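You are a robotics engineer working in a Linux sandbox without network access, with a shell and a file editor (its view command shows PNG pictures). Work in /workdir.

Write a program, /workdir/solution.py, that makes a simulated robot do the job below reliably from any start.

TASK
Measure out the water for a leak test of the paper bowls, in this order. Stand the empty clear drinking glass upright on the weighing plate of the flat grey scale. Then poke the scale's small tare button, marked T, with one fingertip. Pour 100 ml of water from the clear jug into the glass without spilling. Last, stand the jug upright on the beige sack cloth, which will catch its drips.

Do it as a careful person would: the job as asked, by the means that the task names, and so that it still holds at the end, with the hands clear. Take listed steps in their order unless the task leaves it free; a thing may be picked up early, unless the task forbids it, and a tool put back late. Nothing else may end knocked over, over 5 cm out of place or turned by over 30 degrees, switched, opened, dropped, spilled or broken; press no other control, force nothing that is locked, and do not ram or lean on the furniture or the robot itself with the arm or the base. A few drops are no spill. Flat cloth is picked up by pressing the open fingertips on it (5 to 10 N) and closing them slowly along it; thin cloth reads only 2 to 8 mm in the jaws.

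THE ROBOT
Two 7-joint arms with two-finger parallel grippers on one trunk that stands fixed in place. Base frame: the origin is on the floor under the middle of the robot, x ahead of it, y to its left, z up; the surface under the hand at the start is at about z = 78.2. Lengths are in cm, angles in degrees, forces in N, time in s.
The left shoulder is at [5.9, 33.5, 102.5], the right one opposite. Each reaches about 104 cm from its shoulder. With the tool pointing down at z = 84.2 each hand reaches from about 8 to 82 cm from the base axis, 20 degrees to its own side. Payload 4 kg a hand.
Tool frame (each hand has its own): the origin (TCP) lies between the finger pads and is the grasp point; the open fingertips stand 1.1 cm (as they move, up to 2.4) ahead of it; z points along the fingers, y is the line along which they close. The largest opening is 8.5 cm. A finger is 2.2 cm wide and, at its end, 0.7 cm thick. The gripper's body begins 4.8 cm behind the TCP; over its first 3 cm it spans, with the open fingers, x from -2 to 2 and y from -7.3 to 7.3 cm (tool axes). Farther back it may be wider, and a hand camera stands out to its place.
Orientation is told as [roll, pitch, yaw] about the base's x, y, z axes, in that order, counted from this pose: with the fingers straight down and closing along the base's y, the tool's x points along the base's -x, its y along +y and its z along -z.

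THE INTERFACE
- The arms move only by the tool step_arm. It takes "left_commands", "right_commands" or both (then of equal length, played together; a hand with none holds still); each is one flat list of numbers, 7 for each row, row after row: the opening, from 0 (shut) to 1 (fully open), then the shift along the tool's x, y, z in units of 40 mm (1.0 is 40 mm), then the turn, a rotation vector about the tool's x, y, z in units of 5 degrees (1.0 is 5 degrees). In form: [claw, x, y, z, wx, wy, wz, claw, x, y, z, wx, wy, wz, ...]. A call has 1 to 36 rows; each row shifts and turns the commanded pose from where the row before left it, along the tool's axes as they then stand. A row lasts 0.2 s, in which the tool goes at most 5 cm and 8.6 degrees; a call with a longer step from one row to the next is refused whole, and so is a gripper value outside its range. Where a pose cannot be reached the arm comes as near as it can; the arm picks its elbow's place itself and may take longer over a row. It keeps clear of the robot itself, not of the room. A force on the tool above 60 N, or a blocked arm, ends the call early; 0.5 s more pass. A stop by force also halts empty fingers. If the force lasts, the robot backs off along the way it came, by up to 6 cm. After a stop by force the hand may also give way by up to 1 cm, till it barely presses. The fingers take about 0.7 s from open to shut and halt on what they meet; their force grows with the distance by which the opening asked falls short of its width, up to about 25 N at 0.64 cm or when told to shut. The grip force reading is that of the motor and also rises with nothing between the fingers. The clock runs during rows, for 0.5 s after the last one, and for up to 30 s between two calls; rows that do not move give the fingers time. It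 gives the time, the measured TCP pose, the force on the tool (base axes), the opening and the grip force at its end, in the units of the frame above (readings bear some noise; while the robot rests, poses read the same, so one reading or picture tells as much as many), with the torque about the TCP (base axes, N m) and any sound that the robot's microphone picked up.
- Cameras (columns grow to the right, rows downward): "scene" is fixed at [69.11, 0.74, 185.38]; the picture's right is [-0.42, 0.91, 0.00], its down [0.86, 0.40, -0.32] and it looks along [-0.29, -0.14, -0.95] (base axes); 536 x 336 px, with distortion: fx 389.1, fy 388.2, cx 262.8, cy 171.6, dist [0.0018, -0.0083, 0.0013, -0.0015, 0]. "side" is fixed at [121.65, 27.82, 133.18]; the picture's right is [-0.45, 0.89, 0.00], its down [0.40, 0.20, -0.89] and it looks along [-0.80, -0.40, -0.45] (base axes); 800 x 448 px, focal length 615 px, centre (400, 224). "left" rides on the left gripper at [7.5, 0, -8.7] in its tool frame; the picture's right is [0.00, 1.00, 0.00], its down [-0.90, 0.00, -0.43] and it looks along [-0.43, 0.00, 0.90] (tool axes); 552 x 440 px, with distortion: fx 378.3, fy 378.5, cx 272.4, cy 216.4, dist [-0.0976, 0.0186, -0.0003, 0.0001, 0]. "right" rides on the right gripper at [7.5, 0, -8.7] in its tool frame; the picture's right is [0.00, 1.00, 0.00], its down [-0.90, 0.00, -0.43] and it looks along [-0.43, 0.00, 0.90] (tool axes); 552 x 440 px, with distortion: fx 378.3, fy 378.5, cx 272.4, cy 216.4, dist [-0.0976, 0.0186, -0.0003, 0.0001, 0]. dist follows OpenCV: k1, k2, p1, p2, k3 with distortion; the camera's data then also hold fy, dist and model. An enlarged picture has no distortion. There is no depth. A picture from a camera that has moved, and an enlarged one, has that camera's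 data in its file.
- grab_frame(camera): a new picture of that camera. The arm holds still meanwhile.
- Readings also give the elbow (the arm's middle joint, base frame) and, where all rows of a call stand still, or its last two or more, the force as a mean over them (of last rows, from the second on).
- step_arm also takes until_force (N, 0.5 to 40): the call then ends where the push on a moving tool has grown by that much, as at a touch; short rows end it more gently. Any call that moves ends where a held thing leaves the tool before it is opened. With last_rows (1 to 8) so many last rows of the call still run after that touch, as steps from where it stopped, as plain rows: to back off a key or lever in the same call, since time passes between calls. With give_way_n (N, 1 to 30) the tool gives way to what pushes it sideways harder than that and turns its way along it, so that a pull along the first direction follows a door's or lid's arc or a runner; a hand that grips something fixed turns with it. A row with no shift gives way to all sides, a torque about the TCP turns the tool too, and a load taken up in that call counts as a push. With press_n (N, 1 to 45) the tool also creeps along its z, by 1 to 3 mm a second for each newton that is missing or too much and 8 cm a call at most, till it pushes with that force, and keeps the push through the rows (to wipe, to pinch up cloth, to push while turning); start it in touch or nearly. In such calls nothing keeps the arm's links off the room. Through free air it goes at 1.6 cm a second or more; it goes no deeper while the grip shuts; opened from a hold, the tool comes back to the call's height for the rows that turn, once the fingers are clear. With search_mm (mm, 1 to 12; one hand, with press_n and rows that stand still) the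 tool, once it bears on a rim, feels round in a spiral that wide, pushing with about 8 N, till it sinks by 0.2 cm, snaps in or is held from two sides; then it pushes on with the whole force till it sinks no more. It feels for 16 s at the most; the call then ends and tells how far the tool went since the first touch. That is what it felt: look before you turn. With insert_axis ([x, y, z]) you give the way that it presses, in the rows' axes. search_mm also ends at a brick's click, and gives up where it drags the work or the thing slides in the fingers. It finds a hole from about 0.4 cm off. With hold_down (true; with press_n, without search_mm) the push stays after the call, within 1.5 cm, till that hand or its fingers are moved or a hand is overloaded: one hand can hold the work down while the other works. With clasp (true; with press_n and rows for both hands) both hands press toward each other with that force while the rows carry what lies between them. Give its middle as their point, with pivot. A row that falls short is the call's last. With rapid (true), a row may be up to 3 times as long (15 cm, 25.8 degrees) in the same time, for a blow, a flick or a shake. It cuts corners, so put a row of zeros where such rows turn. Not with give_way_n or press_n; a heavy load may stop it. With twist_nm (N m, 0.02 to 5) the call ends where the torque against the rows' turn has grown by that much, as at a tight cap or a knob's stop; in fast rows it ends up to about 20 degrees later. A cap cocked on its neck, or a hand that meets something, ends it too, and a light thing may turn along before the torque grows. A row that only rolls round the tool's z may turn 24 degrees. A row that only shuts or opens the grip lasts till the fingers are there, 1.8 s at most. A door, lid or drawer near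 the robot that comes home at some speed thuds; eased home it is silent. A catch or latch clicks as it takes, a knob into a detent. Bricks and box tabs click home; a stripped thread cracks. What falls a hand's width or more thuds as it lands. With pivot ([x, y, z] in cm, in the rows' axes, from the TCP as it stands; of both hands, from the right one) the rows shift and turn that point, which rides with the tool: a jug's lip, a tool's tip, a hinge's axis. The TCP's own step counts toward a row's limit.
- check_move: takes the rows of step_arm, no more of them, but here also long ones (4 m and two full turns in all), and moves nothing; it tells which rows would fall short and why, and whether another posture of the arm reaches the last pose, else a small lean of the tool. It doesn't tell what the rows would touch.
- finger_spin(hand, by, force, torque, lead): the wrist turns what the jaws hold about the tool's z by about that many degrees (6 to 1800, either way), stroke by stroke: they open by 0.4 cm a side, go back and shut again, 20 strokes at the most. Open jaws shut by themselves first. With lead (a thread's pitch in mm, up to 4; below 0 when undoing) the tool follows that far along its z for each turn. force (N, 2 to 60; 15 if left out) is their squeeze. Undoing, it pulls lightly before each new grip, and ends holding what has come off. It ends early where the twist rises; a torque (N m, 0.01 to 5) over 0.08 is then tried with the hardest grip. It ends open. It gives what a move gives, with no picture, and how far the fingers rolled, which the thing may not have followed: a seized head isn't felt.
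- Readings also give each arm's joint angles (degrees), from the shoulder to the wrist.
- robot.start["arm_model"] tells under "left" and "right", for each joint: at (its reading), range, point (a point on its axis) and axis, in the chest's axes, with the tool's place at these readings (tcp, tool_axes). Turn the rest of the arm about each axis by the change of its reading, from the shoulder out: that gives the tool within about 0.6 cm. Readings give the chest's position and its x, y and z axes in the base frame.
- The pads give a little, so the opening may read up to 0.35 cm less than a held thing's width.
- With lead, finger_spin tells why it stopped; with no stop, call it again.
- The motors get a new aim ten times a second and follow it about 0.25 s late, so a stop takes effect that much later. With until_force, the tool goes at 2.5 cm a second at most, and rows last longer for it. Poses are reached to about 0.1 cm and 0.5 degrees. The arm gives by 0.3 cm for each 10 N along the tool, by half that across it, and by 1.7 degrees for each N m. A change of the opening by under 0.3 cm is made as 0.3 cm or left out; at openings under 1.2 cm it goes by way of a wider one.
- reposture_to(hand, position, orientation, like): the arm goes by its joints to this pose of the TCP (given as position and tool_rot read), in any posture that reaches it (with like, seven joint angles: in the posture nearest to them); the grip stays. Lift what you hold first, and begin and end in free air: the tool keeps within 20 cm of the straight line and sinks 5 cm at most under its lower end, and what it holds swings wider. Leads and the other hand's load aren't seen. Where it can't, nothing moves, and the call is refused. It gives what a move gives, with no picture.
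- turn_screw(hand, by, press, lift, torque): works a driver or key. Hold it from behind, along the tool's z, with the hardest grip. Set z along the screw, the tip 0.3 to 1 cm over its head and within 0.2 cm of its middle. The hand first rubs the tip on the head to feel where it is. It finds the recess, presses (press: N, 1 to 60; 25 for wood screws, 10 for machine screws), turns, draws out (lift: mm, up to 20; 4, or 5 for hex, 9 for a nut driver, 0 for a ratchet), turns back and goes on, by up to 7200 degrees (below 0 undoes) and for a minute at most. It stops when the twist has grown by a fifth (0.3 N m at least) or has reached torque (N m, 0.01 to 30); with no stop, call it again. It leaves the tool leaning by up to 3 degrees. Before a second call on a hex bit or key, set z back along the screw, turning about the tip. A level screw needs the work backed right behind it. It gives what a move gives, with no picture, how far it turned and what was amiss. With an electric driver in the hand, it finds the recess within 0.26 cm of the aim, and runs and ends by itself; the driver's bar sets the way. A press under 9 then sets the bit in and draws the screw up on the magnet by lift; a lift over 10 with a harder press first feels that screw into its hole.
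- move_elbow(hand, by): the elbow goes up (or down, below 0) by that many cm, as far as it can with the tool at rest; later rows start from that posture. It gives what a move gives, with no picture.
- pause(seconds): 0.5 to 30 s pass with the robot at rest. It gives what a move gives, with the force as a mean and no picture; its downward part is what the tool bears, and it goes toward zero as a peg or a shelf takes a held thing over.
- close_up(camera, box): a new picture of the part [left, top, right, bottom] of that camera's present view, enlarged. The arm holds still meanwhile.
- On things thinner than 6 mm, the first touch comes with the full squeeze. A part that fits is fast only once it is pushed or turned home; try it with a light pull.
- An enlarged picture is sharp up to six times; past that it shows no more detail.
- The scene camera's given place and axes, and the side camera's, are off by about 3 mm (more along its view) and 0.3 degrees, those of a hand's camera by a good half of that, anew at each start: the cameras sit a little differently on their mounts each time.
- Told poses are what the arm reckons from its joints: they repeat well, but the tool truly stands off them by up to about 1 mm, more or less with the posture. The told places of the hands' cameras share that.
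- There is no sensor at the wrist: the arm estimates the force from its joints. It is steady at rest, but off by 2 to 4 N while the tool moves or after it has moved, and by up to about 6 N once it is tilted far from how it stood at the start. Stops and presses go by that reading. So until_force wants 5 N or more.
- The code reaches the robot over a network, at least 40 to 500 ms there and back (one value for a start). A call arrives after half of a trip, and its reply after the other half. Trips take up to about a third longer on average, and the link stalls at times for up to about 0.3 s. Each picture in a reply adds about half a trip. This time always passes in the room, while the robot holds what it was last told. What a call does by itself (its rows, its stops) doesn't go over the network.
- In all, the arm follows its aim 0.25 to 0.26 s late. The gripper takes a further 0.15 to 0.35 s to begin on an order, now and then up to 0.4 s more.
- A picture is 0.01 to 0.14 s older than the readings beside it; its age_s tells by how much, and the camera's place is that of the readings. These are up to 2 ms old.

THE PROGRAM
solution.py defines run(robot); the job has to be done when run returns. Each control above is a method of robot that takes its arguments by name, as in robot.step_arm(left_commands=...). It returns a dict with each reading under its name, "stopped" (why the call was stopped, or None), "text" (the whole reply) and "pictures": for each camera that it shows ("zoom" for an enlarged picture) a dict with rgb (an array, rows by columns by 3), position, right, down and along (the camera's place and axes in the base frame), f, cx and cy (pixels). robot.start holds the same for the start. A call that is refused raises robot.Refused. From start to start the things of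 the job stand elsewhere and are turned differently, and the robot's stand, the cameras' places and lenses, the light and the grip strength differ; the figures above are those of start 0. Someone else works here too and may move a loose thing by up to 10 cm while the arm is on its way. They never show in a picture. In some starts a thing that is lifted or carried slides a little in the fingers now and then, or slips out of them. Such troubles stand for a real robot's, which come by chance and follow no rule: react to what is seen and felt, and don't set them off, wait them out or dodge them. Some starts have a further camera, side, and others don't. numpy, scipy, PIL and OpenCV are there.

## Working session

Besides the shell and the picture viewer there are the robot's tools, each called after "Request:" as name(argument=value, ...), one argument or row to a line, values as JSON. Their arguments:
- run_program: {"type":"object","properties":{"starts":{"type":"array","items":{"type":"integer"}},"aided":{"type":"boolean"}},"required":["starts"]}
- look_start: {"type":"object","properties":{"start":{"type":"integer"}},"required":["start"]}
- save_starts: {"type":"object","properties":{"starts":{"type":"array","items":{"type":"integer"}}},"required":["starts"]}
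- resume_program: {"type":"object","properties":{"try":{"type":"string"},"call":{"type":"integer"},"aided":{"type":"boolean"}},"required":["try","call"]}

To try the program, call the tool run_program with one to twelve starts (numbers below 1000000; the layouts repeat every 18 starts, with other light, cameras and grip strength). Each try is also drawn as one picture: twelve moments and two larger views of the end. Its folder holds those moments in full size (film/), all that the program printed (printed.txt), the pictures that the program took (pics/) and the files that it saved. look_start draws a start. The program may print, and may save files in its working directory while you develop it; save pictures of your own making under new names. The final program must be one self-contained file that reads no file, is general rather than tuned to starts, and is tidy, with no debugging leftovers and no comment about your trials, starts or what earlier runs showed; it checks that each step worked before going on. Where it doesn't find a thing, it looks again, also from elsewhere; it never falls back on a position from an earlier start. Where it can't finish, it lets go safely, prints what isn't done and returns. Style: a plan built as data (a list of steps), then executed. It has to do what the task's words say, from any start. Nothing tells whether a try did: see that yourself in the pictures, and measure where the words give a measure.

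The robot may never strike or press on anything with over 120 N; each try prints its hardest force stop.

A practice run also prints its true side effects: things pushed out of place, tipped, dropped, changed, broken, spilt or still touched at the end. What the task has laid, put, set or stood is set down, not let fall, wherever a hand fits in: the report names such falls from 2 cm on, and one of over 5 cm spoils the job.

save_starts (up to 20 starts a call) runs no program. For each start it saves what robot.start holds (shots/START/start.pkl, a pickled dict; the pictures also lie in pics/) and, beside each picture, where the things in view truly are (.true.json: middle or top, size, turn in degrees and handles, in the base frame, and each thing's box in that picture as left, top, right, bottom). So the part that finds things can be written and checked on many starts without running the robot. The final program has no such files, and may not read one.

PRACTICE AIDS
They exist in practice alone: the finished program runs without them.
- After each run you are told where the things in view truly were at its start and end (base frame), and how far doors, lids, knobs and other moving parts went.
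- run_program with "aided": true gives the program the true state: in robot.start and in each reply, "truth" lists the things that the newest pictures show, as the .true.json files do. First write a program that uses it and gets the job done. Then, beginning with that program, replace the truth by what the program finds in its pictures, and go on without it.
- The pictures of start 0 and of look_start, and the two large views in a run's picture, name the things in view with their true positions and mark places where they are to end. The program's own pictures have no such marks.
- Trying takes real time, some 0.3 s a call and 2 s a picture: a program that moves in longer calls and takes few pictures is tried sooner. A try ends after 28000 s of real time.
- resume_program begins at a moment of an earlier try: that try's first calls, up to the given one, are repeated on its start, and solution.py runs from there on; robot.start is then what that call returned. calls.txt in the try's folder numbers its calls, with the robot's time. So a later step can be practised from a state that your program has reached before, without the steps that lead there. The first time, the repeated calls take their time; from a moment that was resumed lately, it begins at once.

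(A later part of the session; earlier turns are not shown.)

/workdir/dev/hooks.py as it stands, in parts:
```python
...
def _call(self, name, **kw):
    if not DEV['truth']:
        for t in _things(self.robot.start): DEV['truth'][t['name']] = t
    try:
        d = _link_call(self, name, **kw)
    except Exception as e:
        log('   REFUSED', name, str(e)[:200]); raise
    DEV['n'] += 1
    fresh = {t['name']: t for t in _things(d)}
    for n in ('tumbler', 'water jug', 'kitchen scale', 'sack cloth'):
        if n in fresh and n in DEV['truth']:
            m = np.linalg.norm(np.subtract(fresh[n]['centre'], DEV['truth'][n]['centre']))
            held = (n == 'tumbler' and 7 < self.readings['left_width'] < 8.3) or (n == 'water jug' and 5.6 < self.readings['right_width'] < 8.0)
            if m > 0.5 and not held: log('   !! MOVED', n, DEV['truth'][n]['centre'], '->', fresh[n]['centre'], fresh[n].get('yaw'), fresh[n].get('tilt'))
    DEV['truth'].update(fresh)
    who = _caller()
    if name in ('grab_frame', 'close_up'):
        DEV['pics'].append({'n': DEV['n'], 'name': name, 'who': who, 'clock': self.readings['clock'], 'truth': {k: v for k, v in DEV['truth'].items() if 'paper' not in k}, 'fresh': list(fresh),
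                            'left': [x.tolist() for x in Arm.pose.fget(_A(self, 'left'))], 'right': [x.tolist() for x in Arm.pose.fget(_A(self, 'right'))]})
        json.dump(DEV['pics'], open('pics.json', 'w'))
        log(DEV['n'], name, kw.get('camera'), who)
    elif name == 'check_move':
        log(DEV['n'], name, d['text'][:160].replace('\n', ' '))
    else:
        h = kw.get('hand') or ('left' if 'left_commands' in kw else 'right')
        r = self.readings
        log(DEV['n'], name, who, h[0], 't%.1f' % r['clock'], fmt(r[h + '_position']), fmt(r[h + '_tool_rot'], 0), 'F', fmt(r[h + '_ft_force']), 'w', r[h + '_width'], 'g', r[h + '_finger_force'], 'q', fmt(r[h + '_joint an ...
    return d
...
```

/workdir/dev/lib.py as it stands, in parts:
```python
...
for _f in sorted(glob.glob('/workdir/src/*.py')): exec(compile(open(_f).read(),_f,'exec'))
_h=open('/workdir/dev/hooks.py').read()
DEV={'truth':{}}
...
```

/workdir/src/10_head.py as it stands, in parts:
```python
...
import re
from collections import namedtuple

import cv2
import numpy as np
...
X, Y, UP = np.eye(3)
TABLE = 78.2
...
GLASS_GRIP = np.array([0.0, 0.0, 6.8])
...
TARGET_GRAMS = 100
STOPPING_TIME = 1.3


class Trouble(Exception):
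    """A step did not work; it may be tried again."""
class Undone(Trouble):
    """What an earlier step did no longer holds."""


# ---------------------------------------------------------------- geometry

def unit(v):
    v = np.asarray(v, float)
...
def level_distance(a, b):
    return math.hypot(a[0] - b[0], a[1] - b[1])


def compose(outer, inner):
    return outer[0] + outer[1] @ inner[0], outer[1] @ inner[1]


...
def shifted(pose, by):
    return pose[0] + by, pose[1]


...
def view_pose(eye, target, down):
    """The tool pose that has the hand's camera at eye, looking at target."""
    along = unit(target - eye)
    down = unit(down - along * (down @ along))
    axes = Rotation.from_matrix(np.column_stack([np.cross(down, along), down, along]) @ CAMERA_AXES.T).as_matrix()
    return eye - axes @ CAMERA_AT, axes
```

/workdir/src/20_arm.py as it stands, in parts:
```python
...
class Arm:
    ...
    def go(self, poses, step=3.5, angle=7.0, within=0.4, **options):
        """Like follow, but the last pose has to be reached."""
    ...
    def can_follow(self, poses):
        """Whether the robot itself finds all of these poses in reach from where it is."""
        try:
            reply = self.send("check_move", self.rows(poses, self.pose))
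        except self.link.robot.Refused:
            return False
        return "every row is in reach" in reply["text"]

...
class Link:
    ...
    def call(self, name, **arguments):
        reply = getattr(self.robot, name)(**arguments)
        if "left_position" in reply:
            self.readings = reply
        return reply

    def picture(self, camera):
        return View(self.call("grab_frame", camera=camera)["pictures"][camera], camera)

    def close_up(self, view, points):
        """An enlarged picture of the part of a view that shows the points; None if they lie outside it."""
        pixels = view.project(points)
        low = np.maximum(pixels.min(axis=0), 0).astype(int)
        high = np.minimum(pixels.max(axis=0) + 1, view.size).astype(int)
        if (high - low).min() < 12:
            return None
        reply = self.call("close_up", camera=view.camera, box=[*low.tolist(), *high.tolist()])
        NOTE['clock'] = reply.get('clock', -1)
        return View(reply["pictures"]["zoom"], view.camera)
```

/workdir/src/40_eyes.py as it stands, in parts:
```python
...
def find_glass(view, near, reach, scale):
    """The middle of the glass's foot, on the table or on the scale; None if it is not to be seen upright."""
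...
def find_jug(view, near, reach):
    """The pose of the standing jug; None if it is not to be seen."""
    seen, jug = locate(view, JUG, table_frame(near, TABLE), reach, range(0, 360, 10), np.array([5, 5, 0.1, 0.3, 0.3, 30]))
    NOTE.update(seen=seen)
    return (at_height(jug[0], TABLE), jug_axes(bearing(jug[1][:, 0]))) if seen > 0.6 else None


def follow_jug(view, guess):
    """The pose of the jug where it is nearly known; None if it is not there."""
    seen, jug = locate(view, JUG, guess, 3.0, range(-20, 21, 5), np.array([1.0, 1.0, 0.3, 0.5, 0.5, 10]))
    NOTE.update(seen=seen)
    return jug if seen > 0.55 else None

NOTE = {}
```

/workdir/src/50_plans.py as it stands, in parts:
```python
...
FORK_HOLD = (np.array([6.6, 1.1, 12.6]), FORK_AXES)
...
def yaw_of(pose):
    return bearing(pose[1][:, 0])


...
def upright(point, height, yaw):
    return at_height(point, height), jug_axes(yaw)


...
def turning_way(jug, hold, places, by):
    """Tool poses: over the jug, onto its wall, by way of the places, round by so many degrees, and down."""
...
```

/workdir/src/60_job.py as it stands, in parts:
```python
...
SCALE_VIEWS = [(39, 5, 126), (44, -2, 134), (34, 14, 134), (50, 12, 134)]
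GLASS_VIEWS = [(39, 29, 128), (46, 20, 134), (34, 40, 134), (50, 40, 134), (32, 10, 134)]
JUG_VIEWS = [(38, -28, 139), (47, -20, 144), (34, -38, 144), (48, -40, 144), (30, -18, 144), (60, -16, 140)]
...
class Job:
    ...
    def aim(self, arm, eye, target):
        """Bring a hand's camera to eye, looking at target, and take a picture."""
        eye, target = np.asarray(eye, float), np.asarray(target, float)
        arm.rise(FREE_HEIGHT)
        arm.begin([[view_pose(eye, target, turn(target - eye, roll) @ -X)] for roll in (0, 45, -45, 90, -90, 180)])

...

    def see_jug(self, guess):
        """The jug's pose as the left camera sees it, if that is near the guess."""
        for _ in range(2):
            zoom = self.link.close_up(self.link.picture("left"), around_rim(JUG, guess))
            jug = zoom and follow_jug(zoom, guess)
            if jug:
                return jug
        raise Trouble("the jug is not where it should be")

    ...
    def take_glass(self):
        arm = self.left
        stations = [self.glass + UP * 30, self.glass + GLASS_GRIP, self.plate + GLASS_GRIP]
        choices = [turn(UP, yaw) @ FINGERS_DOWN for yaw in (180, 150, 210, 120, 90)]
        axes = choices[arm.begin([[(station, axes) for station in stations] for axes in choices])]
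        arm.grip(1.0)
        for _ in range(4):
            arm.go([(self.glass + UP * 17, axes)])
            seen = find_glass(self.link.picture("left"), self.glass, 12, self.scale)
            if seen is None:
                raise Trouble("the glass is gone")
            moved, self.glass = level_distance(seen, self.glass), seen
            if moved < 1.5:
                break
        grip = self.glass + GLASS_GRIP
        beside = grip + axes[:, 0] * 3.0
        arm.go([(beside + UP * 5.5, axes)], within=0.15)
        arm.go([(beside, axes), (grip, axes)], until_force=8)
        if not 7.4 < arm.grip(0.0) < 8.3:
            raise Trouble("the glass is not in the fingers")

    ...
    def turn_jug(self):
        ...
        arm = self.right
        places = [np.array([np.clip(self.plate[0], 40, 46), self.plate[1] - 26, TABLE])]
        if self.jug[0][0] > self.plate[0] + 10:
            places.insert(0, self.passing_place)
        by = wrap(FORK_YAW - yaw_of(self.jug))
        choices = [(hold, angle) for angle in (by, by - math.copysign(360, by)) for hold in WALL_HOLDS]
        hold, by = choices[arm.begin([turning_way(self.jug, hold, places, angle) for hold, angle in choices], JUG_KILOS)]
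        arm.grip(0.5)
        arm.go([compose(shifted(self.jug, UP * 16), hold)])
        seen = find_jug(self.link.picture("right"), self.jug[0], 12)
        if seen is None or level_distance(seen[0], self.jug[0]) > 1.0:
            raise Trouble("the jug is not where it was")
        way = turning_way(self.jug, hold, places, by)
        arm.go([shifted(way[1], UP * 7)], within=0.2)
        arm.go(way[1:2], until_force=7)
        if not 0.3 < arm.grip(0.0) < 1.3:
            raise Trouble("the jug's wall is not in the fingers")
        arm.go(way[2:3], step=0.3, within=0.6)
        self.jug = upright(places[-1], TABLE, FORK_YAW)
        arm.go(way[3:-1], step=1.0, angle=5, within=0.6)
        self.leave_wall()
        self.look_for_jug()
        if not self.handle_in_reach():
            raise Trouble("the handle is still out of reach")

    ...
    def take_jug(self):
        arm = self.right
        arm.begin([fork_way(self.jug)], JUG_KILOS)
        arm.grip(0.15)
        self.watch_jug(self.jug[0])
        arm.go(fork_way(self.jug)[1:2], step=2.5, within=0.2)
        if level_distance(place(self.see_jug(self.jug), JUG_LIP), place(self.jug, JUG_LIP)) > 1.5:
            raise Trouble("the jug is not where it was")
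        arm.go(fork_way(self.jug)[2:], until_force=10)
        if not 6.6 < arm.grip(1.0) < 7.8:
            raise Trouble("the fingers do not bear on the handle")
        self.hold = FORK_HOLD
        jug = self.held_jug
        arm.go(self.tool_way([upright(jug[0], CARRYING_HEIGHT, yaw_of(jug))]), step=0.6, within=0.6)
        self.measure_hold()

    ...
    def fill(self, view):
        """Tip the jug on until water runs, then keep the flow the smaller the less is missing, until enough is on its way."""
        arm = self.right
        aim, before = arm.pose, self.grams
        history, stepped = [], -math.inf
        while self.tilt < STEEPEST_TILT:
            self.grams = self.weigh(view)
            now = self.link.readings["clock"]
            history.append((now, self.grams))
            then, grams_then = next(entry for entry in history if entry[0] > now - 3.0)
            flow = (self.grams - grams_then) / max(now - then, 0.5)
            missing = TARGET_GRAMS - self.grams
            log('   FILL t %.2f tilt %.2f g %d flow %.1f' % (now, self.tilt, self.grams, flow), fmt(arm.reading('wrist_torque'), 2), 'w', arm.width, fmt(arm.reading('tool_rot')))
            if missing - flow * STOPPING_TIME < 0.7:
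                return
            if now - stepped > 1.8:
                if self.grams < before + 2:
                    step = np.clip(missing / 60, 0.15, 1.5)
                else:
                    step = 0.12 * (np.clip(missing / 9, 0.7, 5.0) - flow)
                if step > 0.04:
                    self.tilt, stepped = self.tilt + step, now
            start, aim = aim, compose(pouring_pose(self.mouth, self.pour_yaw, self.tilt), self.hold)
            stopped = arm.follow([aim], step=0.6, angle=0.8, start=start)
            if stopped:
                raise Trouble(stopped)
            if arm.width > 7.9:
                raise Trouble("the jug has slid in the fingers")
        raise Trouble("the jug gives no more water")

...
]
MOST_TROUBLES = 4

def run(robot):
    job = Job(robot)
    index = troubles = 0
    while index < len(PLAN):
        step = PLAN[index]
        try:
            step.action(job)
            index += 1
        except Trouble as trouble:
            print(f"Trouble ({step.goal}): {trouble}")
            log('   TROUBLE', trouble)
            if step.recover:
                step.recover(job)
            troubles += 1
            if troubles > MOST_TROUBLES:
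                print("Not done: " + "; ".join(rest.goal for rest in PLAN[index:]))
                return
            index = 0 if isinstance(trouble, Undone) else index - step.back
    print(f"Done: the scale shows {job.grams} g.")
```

```bash
cd /workdir; ls runs/021_start5; cat runs/021_start5/printed.txt; cut -c1-220 runs/021_start5/log.txt | grep -v "FILL\|close_up\|read_display\|fill" | head -150
```

```text
calls.txt
film
film.png
log.txt
pics
pics.json
printed.txt
solution.py
Trouble (stand the glass on the weighing plate): the left hand did not get there: stopped in row 2 (left hand): the force on the tool changed by as much as was asked; the commanded pose now lies on the row's line, as far along as the tool got
Done: the scale shows 100 g.
1 reposture_to aim>begin>swing r t9.2 [35.0 -28.0 127.9] [-0 26 -180] F [-1.7 1.8 -1.6] w 8.52 g 0.1 q [17 -17 -0 82 7 90 -15]  
2 reposture_to aim>begin>swing l t17.2 [36.9 7.1 115.0] [-0 25 135] F [-0.7 -0.3 -0.3] w 8.52 g 0.0 q [31 -6 -6 98 -5 62 10]  
3 grab_frame left stand_glass>look_for_scale>search
   EYE find_scale [0.02 -0.43 0.00][0.0 0.0 -0.5] score=0.86 contrast=0.51
4 step_arm aim>begin>swing l t20.4 [35.9 29.1 116.8] [0 26 -180] F [-1.3 0.5 -1.6] w 8.52 g 0.1 q [16 -20 2 105 6 70 -15]  
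5 grab_frame left stand_glass>look_for_glass>search
   EYE find_glass [0.01 -0.25 0.00] strength=0.26 g78.2=0.88 g80.0=0.73
6 step_arm take_glass>begin>swing l t23.5 [44.9 24.1 108.1] [-0 -0 180] F [-0.7 0.4 0.2] w 8.52 g 0.1 q [16 12 3 86 -0 82 -12]  
7 check_move every row is in reach
8 step_arm stand_glass>take_glass>grip l t24.9 [44.8 24.1 108.1] [-0 0 180] F [-1.3 0.3 0.4] w 8.52 g 0.1 q [16 12 3 86 -0 82 -12]  
9 step_arm stand_glass>take_glass>go l t26.4 [44.8 24.0 95.2] [-0 0 180] F [-0.8 0.2 -0.5] w 8.52 g 0.0 q [15 18 3 104 -1 59 -12]  
10 grab_frame left _run_code>stand_glass>take_glass
   EYE find_glass [-0.02 -0.16 0.00] strength=0.17 g78.2=1.00 g80.0=0.49
   !! MOVED tumbler [44.8, 24.3, 82.8] -> [43.6, 18.0, 82.8] 142.0 0
11 step_arm stand_glass>take_glass>go l t28.2 [47.8 24.1 90.5] [0 -0 180] F [-0.3 0.5 0.5] w 8.52 g 0.0 q [14 25 3 102 -2 52 -10]  
12 step_arm stand_glass>take_glass>go l t30.5 [48.0 24.1 88.3] [1 0 -180] F [-0.1 0.8 2.8] w 8.56 g 0.1 q [13 27 2 104 -2 48 -9] stopped in row 2 (left hand): the force on the tool changed by as much as was asked; the co
   TROUBLE the left hand did not get there: stopped in row 2 (left hand): the force on the tool changed by as much as was asked; the commanded pose now lies on the row's line, as far along as the tool got
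13 step_arm _run_module_as_main>_run_code>leave_glass l t32.9 [47.7 24.1 96.3] [0 0 -180] F [0.3 0.3 -0.8] w 8.52 g 0.1 q [14 20 3 97 -1 62 -11]  
14 step_arm _run_code>leave_glass>grip l t34.0 [47.7 24.1 96.2] [0 0 -180] F [0.3 0.2 -0.6] w 8.52 g 0.0 q [14 21 3 97 -1 62 -11]  
15 step_arm search>aim>rise l t35.8 [47.8 24.1 113.0] [0 0 -180] F [0.1 0.3 -0.7] w 8.52 g 0.1 q [14 15 3 73 -1 92 -11]  
16 reposture_to aim>begin>swing l t39.9 [35.3 4.6 109.0] [0 26 180] F [0.1 0.5 -1.0] w 8.52 g 0.1 q [60 3 -0 101 24 65 -68]  
17 grab_frame left stand_glass>look_for_scale>search
   EYE find_scale [0.11 -0.32 0.00][0.0 0.0 -0.5] score=0.81 contrast=0.53
18 step_arm search>aim>rise l t41.5 [35.2 4.6 113.0] [0 25 180] F [-0.4 0.6 -0.5] w 8.52 g 0.0 q [60 2 -1 95 23 71 -65]  
19 reposture_to aim>begin>swing l t44.4 [38.0 24.2 108.9] [0 25 -180] F [-1.2 0.1 0.0] w 8.52 g 0.1 q [27 -14 2 116 13 56 -31]  
20 grab_frame left stand_glass>look_for_glass>search
   EYE find_glass [-0.06 -0.20 0.00] strength=0.25 g78.2=0.93 g80.0=0.68
21 step_arm take_glass>begin>swing l t47.2 [43.5 17.7 108.1] [-0 0 180] F [0.6 1.0 0.9] w 8.52 g 0.0 q [26 13 5 85 -1 82 -21]  
22 check_move every row is in reach
23 step_arm stand_glass>take_glass>grip l t48.6 [43.5 17.7 108.1] [-0 0 180] F [-0.5 1.5 -0.2] w 8.52 g 0.0 q [26 13 5 85 -1 82 -21]  
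24 step_arm stand_glass>take_glass>go l t50.1 [43.5 17.8 95.3] [-0 0 180] F [-0.4 -0.2 -0.5] w 8.52 g 0.0 q [26 19 5 102 -2 59 -20]  
25 grab_frame left _run_code>stand_glass>take_glass
   EYE find_glass [-0.04 -0.16 0.00] strength=0.19 g78.2=1.00 g80.0=0.54
26 step_arm stand_glass>take_glass>go l t51.9 [46.6 17.8 90.4] [-0 -0 180] F [-0.6 0.4 -0.5] w 8.52 g 0.0 q [24 26 5 101 -2 53 -18]  
27 step_arm stand_glass>take_glass>go l t56.1 [43.6 17.9 85.1] [0 0 180] F [0.1 0.6 -0.8] w 8.52 g 0.1 q [24 28 4 111 -3 41 -19]  
28 step_arm stand_glass>take_glass>grip l t58.3 [43.5 17.9 85.1] [0 0 180] F [-0.5 0.4 -0.1] w 7.92 g 34.2 q [24 28 4 111 -3 41 -19]  
29 step_arm stand_glass>put_glass_on_plate>go l t64.3 [43.4 4.8 88.0] [0 0 180] F [-0.7 0.9 -3.8] w 7.92 g 33.9 q [39 32 3 97 -2 52 -35]  
30 step_arm _run_code>stand_glass>put_glass_on_plate l t66.9 [43.4 4.6 86.9] [0 0 180] F [0.0 0.4 -2.2] w 7.92 g 34.0 q [39 32 3 97 -2 50 -35] stopped in row 9 (left hand): the force on the tool changed by as much as was
31 step_arm stand_glass>put_glass_on_plate>grip l t68.4 [43.4 4.7 86.9] [0 0 180] F [0.7 0.0 -0.4] w 8.52 g 0.0 q [39 32 3 97 -2 50 -35]  
32 step_arm stand_glass>put_glass_on_plate>go l t70.5 [43.4 4.7 95.9] [0 0 180] F [1.2 -0.4 0.1] w 8.52 g 0.1 q [39 26 3 90 -2 64 -35]  
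33 step_arm search>aim>rise l t72.3 [43.3 4.7 113.0] [0 0 180] F [-0.9 0.5 -0.6] w 8.52 g 0.1 q [39 21 3 65 -1 94 -36]  
34 reposture_to aim>begin>swing l t75.1 [35.4 4.7 109.0] [-0 25 180] F [-0.6 0.0 0.3] w 8.52 g 0.0 q [59 3 -2 101 24 65 -68]  
35 grab_frame left stand_glass>look_for_scale>search
   EYE find_scale [0.14 -0.30 0.00][0.0 0.0 -0.5] score=0.82 contrast=0.53
36 step_arm search>aim>rise l t76.8 [35.4 4.7 112.9] [0 25 -180] F [-0.8 1.1 -1.2] w 8.52 g 0.1 q [58 2 -2 95 23 72 -65]  
37 step_arm aim>begin>swing l t78.3 [33.4 4.7 108.9] [-0 25 180] F [-0.1 0.5 -1.9] w 8.52 g 0.1 q [60 2 -4 102 25 66 -72]  
38 grab_frame left stand_glass>look_for_glass>search
   EYE find_glass [-0.04 -0.12 0.00] strength=0.40 g78.2=0.82 g80.0=1.00
39 reposture_to tare>begin>swing l t89.6 [32.0 3.3 112.3] [12 -0 14] F [-1.0 0.9 0.0] w 8.52 g 0.0 q [57 19 7 71 3 101 116]  
40 check_move every row is in reach
41 step_arm _run_code>tare>go l t91.8 [31.8 3.5 92.3] [12 0 15] F [0.9 1.0 0.0] w 8.52 g 0.2 q [58 27 9 97 1 68 115]  
42 grab_frame left _run_module_as_main>_run_code>tare
43 step_arm _run_code>tare>go l t93.5 [31.7 3.5 83.2] [12 -0 14] F [-1.7 0.7 1.5] w 8.52 g 0.0 q [57 35 7 103 2 53 113]  
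44 step_arm _run_module_as_main>_run_code>tare l t96.7 [31.6 3.3 81.8] [11 -0 14] F [0.2 -1.1 7.4] w 8.6 g 2.2 q [57 36 6 105 1 49 113]  
45 step_arm _run_code>tare>go l t98.3 [31.5 3.6 94.1] [13 0 15] F [-1.1 1.0 -0.3] w 8.52 g 0.0 q [58 26 8 96 2 71 114]  
46 step_arm watch_scale>aim>rise l t100.5 [31.5 3.7 113.0] [13 0 15] F [-0.1 1.3 0.5] w 8.52 g 0.1 q [58 19 8 70 3 103 116]  
47 reposture_to aim>begin>swing l t106.4 [31.5 25.4 115.5] [46 24 -157] F [-0.6 -0.5 -1.6] w 8.52 g 0.1 q [-48 -25 0 126 -51 86 42]  
48 grab_frame left _run_code>tare>watch_scale
50 step_arm aim>begin>swing l t108.4 [31.6 25.3 115.4] [46 24 -156] F [-0.8 -1.0 -2.3] w 8.52 g 0.1 q [-48 -26 0 126 -51 86 41]  
51 grab_frame left _run_code>turn_jug>watch_scale
52 step_arm aim>begin>swing r t110.0 [35.0 -28.0 127.9] [-0 26 -180] F [-1.0 1.9 -1.9] w 8.52 g 0.2 q [17 -17 -0 82 7 90 -15]  
53 grab_frame right turn_jug>look_for_jug>search
   EYE find_jug [-0.18 0.03 0.00][0.0 0.0 0.6] true [45.4 -39.9 78.2] ypr [87.1 -0.0 -0.0] strength=0.35 seen=1.00
   EYE find_jug [-0.22 0.04 0.00][0.0 0.0 0.4] true [45.4 -39.9 78.2] ypr [87.1 -0.0 -0.0] clock=-1.00 strength=0.36 seen=1.00
55 reposture_to turn_jug>begin>swing r t118.6 [40.7 -40.0 115.5] [0 0 -92] F [-2.0 3.3 -0.3] w 8.52 g 0.0 q [-11 6 0 81 -0 94 99]  
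56 check_move every row is in reach
57 step_arm _run_code>turn_jug>grip r t120.6 [40.7 -39.9 115.5] [0 0 -92] F [-2.0 3.3 -0.3] w 4.24 g 0.0 q [-11 6 0 81 -0 94 99]  
58 step_arm _run_code>turn_jug>go r t121.8 [40.7 -39.9 111.4] [-0 0 -92] F [-1.0 2.8 -0.2] w 4.24 g 0.1 q [-11 6 0 88 -0 86 99]  
59 grab_frame right _run_module_as_main>_run_code>turn_jug
   EYE find_jug [0.06 -0.26 0.00][0.0 0.0 0.5] true [45.4 -39.9 78.2] ypr [87.1 -0.0 -0.0] strength=0.37 seen=0.98
60 step_arm _run_code>turn_jug>go r t123.9 [40.8 -39.9 102.5] [0 -0 -93] F [0.3 2.2 0.1] w 4.24 g 0.0 q [-12 8 -0 102 0 70 99]  
61 step_arm _run_code>turn_jug>go r t127.6 [40.8 -40.0 95.6] [0 -0 -92] F [-1.6 1.9 0.4] w 4.24 g 0.0 q [-12 12 -0 111 0 57 99]  
62 step_arm _run_code>turn_jug>grip r t129.3 [40.7 -39.9 95.6] [-1 0 -93] F [-0.2 0.4 0.0] w 0.65 g 34.8 q [-12 13 -0 110 0 58 99]  
   !! MOVED water jug [45.5, -37.7, 88.7] -> [45.5, -37.7, 90.2] 88.0 0
63 step_arm _run_code>turn_jug>go r t131.3 [40.7 -40.0 97.1] [0 -0 -92] F [0.0 1.3 -15.8] w 0.68 g 34.7 q [-12 11 -0 109 0 59 99]  
   !! MOVED water jug [45.5, -37.7, 90.2] -> [45.6, -20.4, 90.3] 12.0 2
64 step_arm _run_code>turn_jug>go r t139.2 [42.2 -16.6 97.3] [-0 1 -168] F [-0.8 0.4 -14.9] w 0.72 g 34.5 q [22 16 -3 102 1 61 -13]  
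   !! MOVED water jug [45.6, -20.4, 90.3] -> [45.4, -22.0, 90.3] -25.0 2
65 step_arm _run_code>turn_jug>go r t141.6 [45.1 -16.9 97.3] [-0 1 155] F [-1.6 1.8 -15.2] w 0.76 g 34.2 q [26 19 4 97 -1 63 -46]  
   !! MOVED water jug [45.4, -22.0, 90.3] -> [45.4, -22.1, 88.7] -25.0 0
66 step_arm _run_code>turn_jug>leave_wall r t144.0 [45.2 -16.9 95.6] [-0 0 155] F [-1.9 2.9 -3.1] w 0.68 g 34.7 q [25 20 4 99 -2 60 -46]  
67 step_arm turn_jug>leave_wall>grip r t147.0 [45.2 -16.9 95.6] [-0 0 155] F [-0.8 1.3 -0.3] w 3.44 g 0.1 q [26 20 4 99 -1 60 -46]  
68 step_arm _run_code>turn_jug>leave_wall r t149.3 [45.1 -16.9 103.2] [-0 0 155] F [-1.0 1.8 -1.0] w 3.44 g 0.0 q [26 16 4 90 -1 74 -46]  
69 step_arm turn_jug>leave_wall>rise r t150.7 [45.1 -17.0 113.0] [-0 0 155] F [-1.6 1.5 -1.8] w 3.44 g 0.0 q [26 14 5 74 -1 91 -46]  
70 step_arm turn_jug>leave_wall>grip r t152.7 [45.1 -17.0 113.0] [-0 0 155] F [-0.6 2.0 -1.8] w 8.52 g 0.1 q [26 15 5 74 -1 91 -46]  
71 step_arm aim>begin>swing r t154.8 [34.1 -21.1 123.9] [-0 26 180] F [1.2 1.0 -0.8] w 8.52 g 0.1 q [32 -16 -4 89 14 85 -35]  
72 grab_frame right turn_jug>look_for_jug>search
   EYE find_jug [0.22 -0.23 -0.00][-0.0 -0.0 0.6] true [43.3 -21.1 78.2] ypr [-25.8 0.0 -0.0] strength=0.36 seen=1.00
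   EYE find_jug [0.20 -0.25 -0.00][-0.0 -0.0 0.7] true [43.3 -21.1 78.2] ypr [-25.8 0.0 -0.0] clock=-1.00 strength=0.38 seen=0.99
74 reposture_to take_jug>begin>swing r t160.6 [46.7 -35.1 113.2] [-45 -0 163] F [0.5 3.1 -1.2] w 8.52 g 0.1 q [-33 15 1 90 -43 91 22]  
75 check_move every row is in reach
76 step_arm _run_code>take_jug>grip r t162.9 [46.6 -35.1 113.2] [-45 -0 163] F [0.4 3.1 -1.3] w 1.27 g 0.1 q [-33 15 1 90 -43 91 22]  
77 reposture_to aim>begin>swing l t167.6 [33.1 -2.4 117.8] [32 54 160] F [0.5 -1.8 -2.7] w 8.52 g 0.0 q [33 -16 -7 124 -53 22 37]  
78 step_arm _run_code>take_jug>go r t170.1 [47.7 -31.2 92.7] [-90 0 163] F [-1.5 5.4 -3.4] w 1.27 g 0.1 q [-46 61 -8 108 -64 89 77]  
79 grab_frame left _run_code>take_jug>see_jug
   EYE follow_jug [0.24 -0.39 -0.08][-0.1 -0.2 -0.4] lip [0.00 -0.35 -0.11] guess [0.20 -0.25 -0.00][-0.0 -0.0 0.7] truehold [0.56 -1.93 -8.39][0.2 -0.6 -0.2] true [43.3 -21.1 78.2] ypr [-25.8 0.0 -0.0] clock=-1.00 stren
81 step_arm _run_code>take_jug>go r t175.7 [50.1 -22.8 91.2] [-90 -0 163] F [-1.2 5.1 -2.5] w 1.27 g 0.2 q [-38 63 -12 113 -74 81 82]  
82 step_arm _run_code>take_jug>grip r t181.6 [50.1 -22.8 91.1] [-90 0 163] F [-2.2 5.7 -13.0] w 7.08 g 0.0 q [-38 63 -12 113 -74 81 82]  
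83 step_arm _run_code>take_jug>go r t183.8 [50.2 -22.9 95.0] [-90 1 163] F [-0.3 5.5 -16.9] w 7.08 g 0.1 q [-38 57 -13 114 -74 82 79]  
84 grab_frame left take_jug>measure_hold>see_jug
   EYE follow_jug [-0.40 -0.07 0.13][0.4 1.0 -1.0] lip [-0.09 -0.09 0.24] guess [-0.27 0.44 0.24][0.4 1.3 -2.3] truehold [0.05 -0.10 0.06][0.6 2.3 1.2] true [44.0 -21.7 82.0] ypr [-22.7 -2.1 -0.5] clock=-1.00 strength=0.
86 reposture_to aim>begin>swing l t190.2 [32.4 23.8 116.9] [33 -2 -125] F [-0.7 0.9 -1.4] w 8.52 g 0.0 q [-10 -25 -2 111 -25 73 -44]  
87 grab_frame left pour>check_glass>watch_scale
   EYE find_glass [0.04 0.02 0.00] clock=-1.00 strength=0.32 g78.2=0.61 g80.0=0.85
90 check_move every row is in reach
91 step_arm pour>carry_jug>go r t197.6 [68.5 1.6 94.5] [-90 -0 177] F [-1.0 4.4 -16.3] w 7.08 g 0.1 q [-6 72 -20 67 -80 74 47]  
92 step_arm pour>tip_jug>go r t201.0 [66.0 1.9 98.8] [-87 24 177] F [-0.3 4.2 -15.7] w 7.08 g 0.3 q [-7 63 -22 76 -80 69 71]  
93 grab_frame left pour>measure_hold>see_jug
   EYE follow_jug [-0.04 -0.39 -0.17][-1.2 0.7 -1.1] lip [0.27 0.12 0.01] guess [-0.17 0.13 0.15][-1.2 1.0 -3.2] truehold [0.10 -0.01 0.01][-1.1 3.2 1.1] true [65.2 1.0 84.6] ypr [-8.1 -25.1 0.3] clock=-1.00 strength=0.3
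95 step_arm pour>tip_jug>go r t204.6 [60.6 2.8 99.3] [-85 41 178] F [-0.5 5.0 -15.8] w 7.08 g 0.0 q [-8 57 -24 91 -85 64 97]  
96 grab_frame left pour>measure_hold>see_jug
   EYE follow_jug [-0.14 -0.29 -0.00][-1.2 0.8 -0.5] lip [0.08 0.18 0.15] guess [-0.27 0.28 0.16][-0.9 1.2 -3.6] truehold [0.06 -0.00 0.04][-0.7 3.6 1.3] true [64.0 1.0 85.6] ypr [-7.9 -42.6 -0.7] clock=-1.00 strength=0.
98 step_arm aim>begin>swing l t206.9 [32.4 23.8 116.9] [33 -2 -125] F [-1.4 0.5 -1.6] w 8.52 g 0.1 q [-10 -25 -2 111 -25 73 -44]  
99 grab_frame left pour>check_glass>watch_scale
   EYE find_glass [0.06 0.04 0.00] clock=-1.00 strength=0.29 g78.2=0.58 g80.0=0.76
238 step_arm pour>tip_jug>go r t308.6 [57.6 3.2 101.1] [-80 65 -178] F [-0.1 4.7 -14.5] w 7.12 g 0.1 q [-10 52 -26 99 -90 62 126]  
239 pause _run_module_as_main>_run_code>pour r t310.9 [57.6 3.2 101.1] [-80 65 -178] F [0.0 4.6 -14.6] w 7.12 g 0.0 q [-10 52 -26 100 -90 62 126]  
   POURED 97
241 step_arm pour>tip_jug>go r t312.8 [56.8 3.4 101.4] [-77 69 -176] F [-0.1 4.7 -15.7] w 7.12 g 0.0 q [-10 51 -26 102 -92 61 132]  
261 step_arm pour>tip_jug>go r t327.6 [57.7 3.2 101.0] [-80 64 -178] F [-1.3 5.3 -14.2] w 7.12 g 0.0 q [-10 52 -26 99 -90 62 125]  
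262 pause _run_module_as_main>_run_code>pour r t329.9 [57.7 3.2 101.0] [-80 64 -178] F [-1.3 5.2 -14.2] w 7.12 g 0.0 q [-10 52 -26 99 -90 62 125]  
   POURED 100
264 step_arm pour>tip_jug>go r t336.5 [68.4 1.2 95.0] [-90 1 175] F [0.1 5.0 -15.6] w 7.15 g 0.0 q [-7 70 -21 70 -81 72 50]  
265 step_arm pour>carry_jug>go r t340.1 [62.5 -17.7 95.3] [-90 -0 160] F [-1.6 3.9 -16.5] w 7.15 g 0.1 q [-28 61 -18 99 -85 75 68]  
266 reposture_to aim>begin>swing l t344.7 [64.2 -1.4 128.6] [6 46 141] F [0.6 -1.8 -1.6] w 8.52 g 0.2 q [27 23 10 52 -26 64 24]  
267 grab_frame left _run_code>stand_jug>search
   EYE find_cloth [76.0 -18.0 78.2][80.7, -20.9, 79.0] depth=20.27
268 reposture_to aim>begin>swing l t348.8 [65.0 -0.7 118.9] [42 28 -157] F [-1.2 -0.4 -1.4] w 8.52 g 0.0 q [30 19 8 76 -24 40 -23]  
269 step_arm stand_jug>carry_jug>go r t352.1 [80.3 -23.0 94.5] [-90 -0 125] F [-0.5 5.0 -17.0] w 7.15 g 0.0 q [-22 63 -21 95 -127 60 83]  
270 step_arm stand_jug>carry_jug>go r t353.2 [80.5 -23.2 95.1] [-90 -0 125] F [-1.3 3.6 -17.7] w 7.15 g 0.1 q [-22 63 -21 94 -127 61 83]  
271 grab_frame left stand_jug>measure_hold>see_jug
   EYE follow_jug [-0.64 -0.43 0.74][-1.3 0.4 -3.2] lip [0.09 0.60 0.78] guess [-0.12 0.54 0.16][-0.7 0.9 -5.1] truehold [0.17 -0.04 0.06][-0.5 5.1 1.0] true [76.1 -18.2 82.4] ypr [-58.0 -0.7 0.8] clock=-1.00 strength=0.
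273 grab_frame left _run_module_as_main>_run_code>stand_jug
   EYE covered_by_cloth True 
274 step_arm _run_code>stand_jug>put_jug_down r t359.0 [80.5 -23.2 90.9] [-90 -1 125] F [0.0 0.7 2.1] w 7.2 g 0.0 q [-22 68 -20 93 -127 64 84]  
275 step_arm stand_jug>put_jug_down>grip r t361.4 [80.2 -23.2 90.2] [-91 -1 125] F [-0.8 4.6 -2.8] w 1.27 g 0.1 q [-22 69 -20 93 -127 64 85]  
276 step_arm _run_code>stand_jug>put_jug_down r t364.3 [73.2 -28.0 92.0] [-91 -1 125] F [-0.9 4.9 -3.0] w 1.27 g 0.0 q [-30 64 -18 106 -122 71 88]  
277 step_arm stand_jug>put_jug_down>rise r t367.0 [73.2 -28.1 113.0] [-91 -2 125] F [-1.1 3.5 -2.3] w 1.27 g 0.0 q [-33 37 -23 106 -119 57 64]  
278 step_arm stand_jug>put_jug_down>grip r t369.2 [73.2 -28.1 112.9] [-91 -2 125] F [-1.1 3.4 -2.3] w 8.47 g 0.1 q [-33 37 -23 106 -119 57 64]  
279 grab_frame left _run_code>stand_jug>see_jug
   EYE follow_jug [0.48 -0.15 0.08][-0.2 -0.7 0.1] lip [0.04 -0.22 -0.01] guess [-0.25 -0.31 -0.11][0.0 -0.2 -3.2] truehold [-0.66 -22.05 -8.66][0.8 5.2 1.4] true [75.8 -17.9 78.3] ypr [-58.1 0.2 0.0] clock=-1.00 strengt
281 grab_frame left _run_module_as_main>_run_code>stand_jug
   EYE covered_by_cloth True 
282 reposture_to aim>begin>swing l t373.8 [32.4 23.8 116.9] [33 -2 -125] F [-1.7 0.7 0.3] w 8.52 g 0.0 q [-11 -26 -2 111 -26 72 -44]  
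283 grab_frame left _run_code>clear_hands>watch_scale
```

View /workdir/start0/pics/000_side.png

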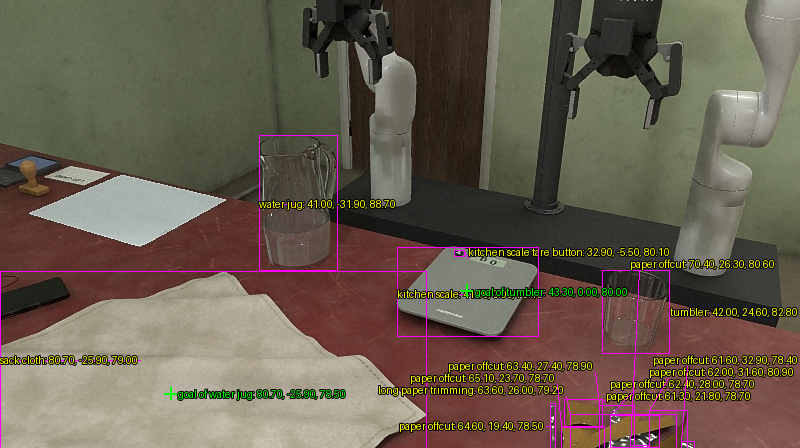

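```bash
cd /workdir; cp -r src dev/src_021; python3 - <<'EOF'
import re
def sub(path, old, new, n=1):
    s=open(path).read(); assert s.count(old)>=1, (path, old); assert n!=1 or s.count(old)==1, (path, old, s.count(old))
    open(path,'w').write(s.replace(old,new))
H,A,E,P,J='src/10_head.py','src/20_arm.py','src/40_eyes.py','src/50_plans.py','src/60_job.py'
sub(H,"from collections import namedtuple\n","from collections import namedtuple\nfrom contextlib import suppress\n")
sub(H,"STOPPING_TIME = 1.3\n","STOPPING_TIME = 0.7\n")
sub(H,'''    """What an earlier step did no longer holds."""
''','''    """What an earlier step did no longer holds."""


class Refusal(Trouble):
    """The robot refused a call and did not move."""
''')
sub(A,'''        except self.link.robot.Refused:
            return False''','''        except Refusal:
            return False''')
sub(A,'''            except self.link.robot.Refused:
                if self.can''','''            except Refusal:
                if self.can''')
sub(A,'''        reply = getattr(self.robot, name)(**arguments)
''','''        try:
            reply = getattr(self.robot, name)(**arguments)
        except self.robot.Refused as refusal:
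            raise Refusal(f"{name} was refused: {refusal}") from None
''')
sub(A,"        NOTE['clock'] = reply.get('clock', -1)\n","")
sub(J,'looking at target, and take a picture."""','looking at target."""')
sub(J,"GLASS_VIEWS = [(39, 29, 128), (46, 20, 134), (34, 40, 134), (50, 40, 134), (32, 10, 134)]","GLASS_VIEWS = [(35, 29, 132), (32, 42, 134), (46, 20, 134), (50, 40, 134), (32, 10, 134)]")
sub(J,'''        for _ in range(4):
            arm.go([(self.glass + UP * 17, axes)])
            seen = find_glass(self.link.picture("left"), self.glass, 12, self.scale)
            if seen is None:
                raise Trouble("the glass is gone")
            moved, self.glass = level_distance(seen, self.glass), seen
            if moved < 1.5:
                break
        grip = self.glass + GLASS_GRIP
        beside = grip + axes[:, 0] * 3.0
        arm.go([(beside + UP * 5.5, axes)], within=0.15)
''','''        arm.go([(self.glass + UP * 17, axes)])
        self.glass = self.see_glass(self.link.picture("left"), 2.0)
        grip = self.glass + GLASS_GRIP
        beside = grip + axes[:, 0] * 3.0
        arm.go([(beside + UP * 5.5, axes)], within=0.15)
        self.see_glass(self.link.picture("left"), 0.7)
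''')
sub(J,'''    def see_jug(self, guess):''','''    def see_glass(self, view, within):
        """The glass's place as this view shows it, if that is near where it was."""
        glass = find_glass(view, self.glass, 4, self.scale)
        if glass is None or level_distance(glass, self.glass) > within:
            raise Trouble("the glass is not where it was")
        return glass

    def see_jug(self, guess):''')
sub(J,'''        arm.go([compose(shifted(self.jug, UP * 16), hold)])
        seen = find_jug(self.link.picture("right"), self.jug[0], 12)
        if seen is None or level_distance(seen[0], self.jug[0]) > 1.0:
            raise Trouble("the jug is not where it was")
        way = turning_way(self.jug, hold, places, by)
        arm.go([shifted(way[1], UP * 7)], within=0.2)
''','''        way = turning_way(self.jug, hold, places, by)
        for height in (16, 6.5):
            arm.go([shifted(way[1], UP * height)], within=0.2)
            seen = follow_jug(self.link.picture("right"), self.jug)
            if seen is None or level_distance(seen[0], self.jug[0]) > 1.0:
                raise Trouble("the jug is not where it was")
''')
sub(J,'''            jug = self.held_jug
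            self.jug = upright(jug[0], TABLE, yaw_of(jug))
''','''            self.hold = FORK_HOLD
            jug = self.held_jug
            self.jug = upright(jug[0], TABLE, yaw_of(jug))
''')
sub(J,"            if missing - flow * STOPPING_TIME < 0.7:\n","            if missing - flow * STOPPING_TIME < -0.5:\n")
sub(J,'''            if step.recover:
                step.recover(job)
''','''            if step.recover:
                with suppress(Trouble):
                    step.recover(job)
''')
sub(J,"MOST_TROUBLES = 4","MOST_TROUBLES = 8")
EOF
python3 - <<'EOF'
s=open('/workdir/dev/hooks.py').read()
s=s.replace("or (n == 'water jug' and 5.6 < self.readings['right_width'] < 8.0)","or (n == 'water jug' and (5.6 < self.readings['right_width'] < 8.0 or 0.3 < self.readings['right_width'] < 1.0))")
open('/workdir/dev/hooks.py','w').write(s)
EOF
dev/build.sh dev/hooks.py dev/spy.py; grep -h FILL runs/021_start4/log.txt | cut -c1-50 | awk 'NR%2==0' | tail -32; grep POURED runs/021_start4/log.txt
```

```text
   FILL t 208.80 tilt 43.50 g 0 flow 0.0 [0.81 -0.
   FILL t 213.20 tilt 46.50 g 0 flow 0.0 [0.56 -0.
   FILL t 217.50 tilt 49.50 g 0 flow 0.0 [0.72 0.0
   FILL t 221.80 tilt 52.50 g 0 flow 0.0 [0.57 0.0
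   FILL t 226.20 tilt 55.50 g 0 flow 0.0 [0.42 0.0
   FILL t 230.60 tilt 58.50 g 0 flow 0.0 [0.56 0.1
   FILL t 234.80 tilt 61.50 g 0 flow 0.0 [0.55 0.0
   FILL t 239.20 tilt 64.50 g 0 flow 0.0 [0.80 0.2
   FILL t 243.60 tilt 67.50 g 0 flow 0.0 [0.86 0.1
   FILL t 247.60 tilt 69.31 g 15 flow 5.3 [0.80 0.
   FILL t 251.70 tilt 69.46 g 27 flow 2.0 [0.63 0.
   FILL t 255.70 tilt 70.06 g 42 flow 4.5 [0.71 0.
   FILL t 259.70 tilt 70.32 g 56 flow 3.7 [0.60 0.
   FILL t 263.60 tilt 70.68 g 67 flow 3.2 [0.59 0.
   FILL t 267.60 tilt 71.04 g 71 flow 1.0 [0.66 0.
   FILL t 271.70 tilt 71.30 g 86 flow 4.5 [0.58 0.
   FILL t 275.70 tilt 71.30 g 98 flow 3.0 [0.61 0.
   POURED 98
```

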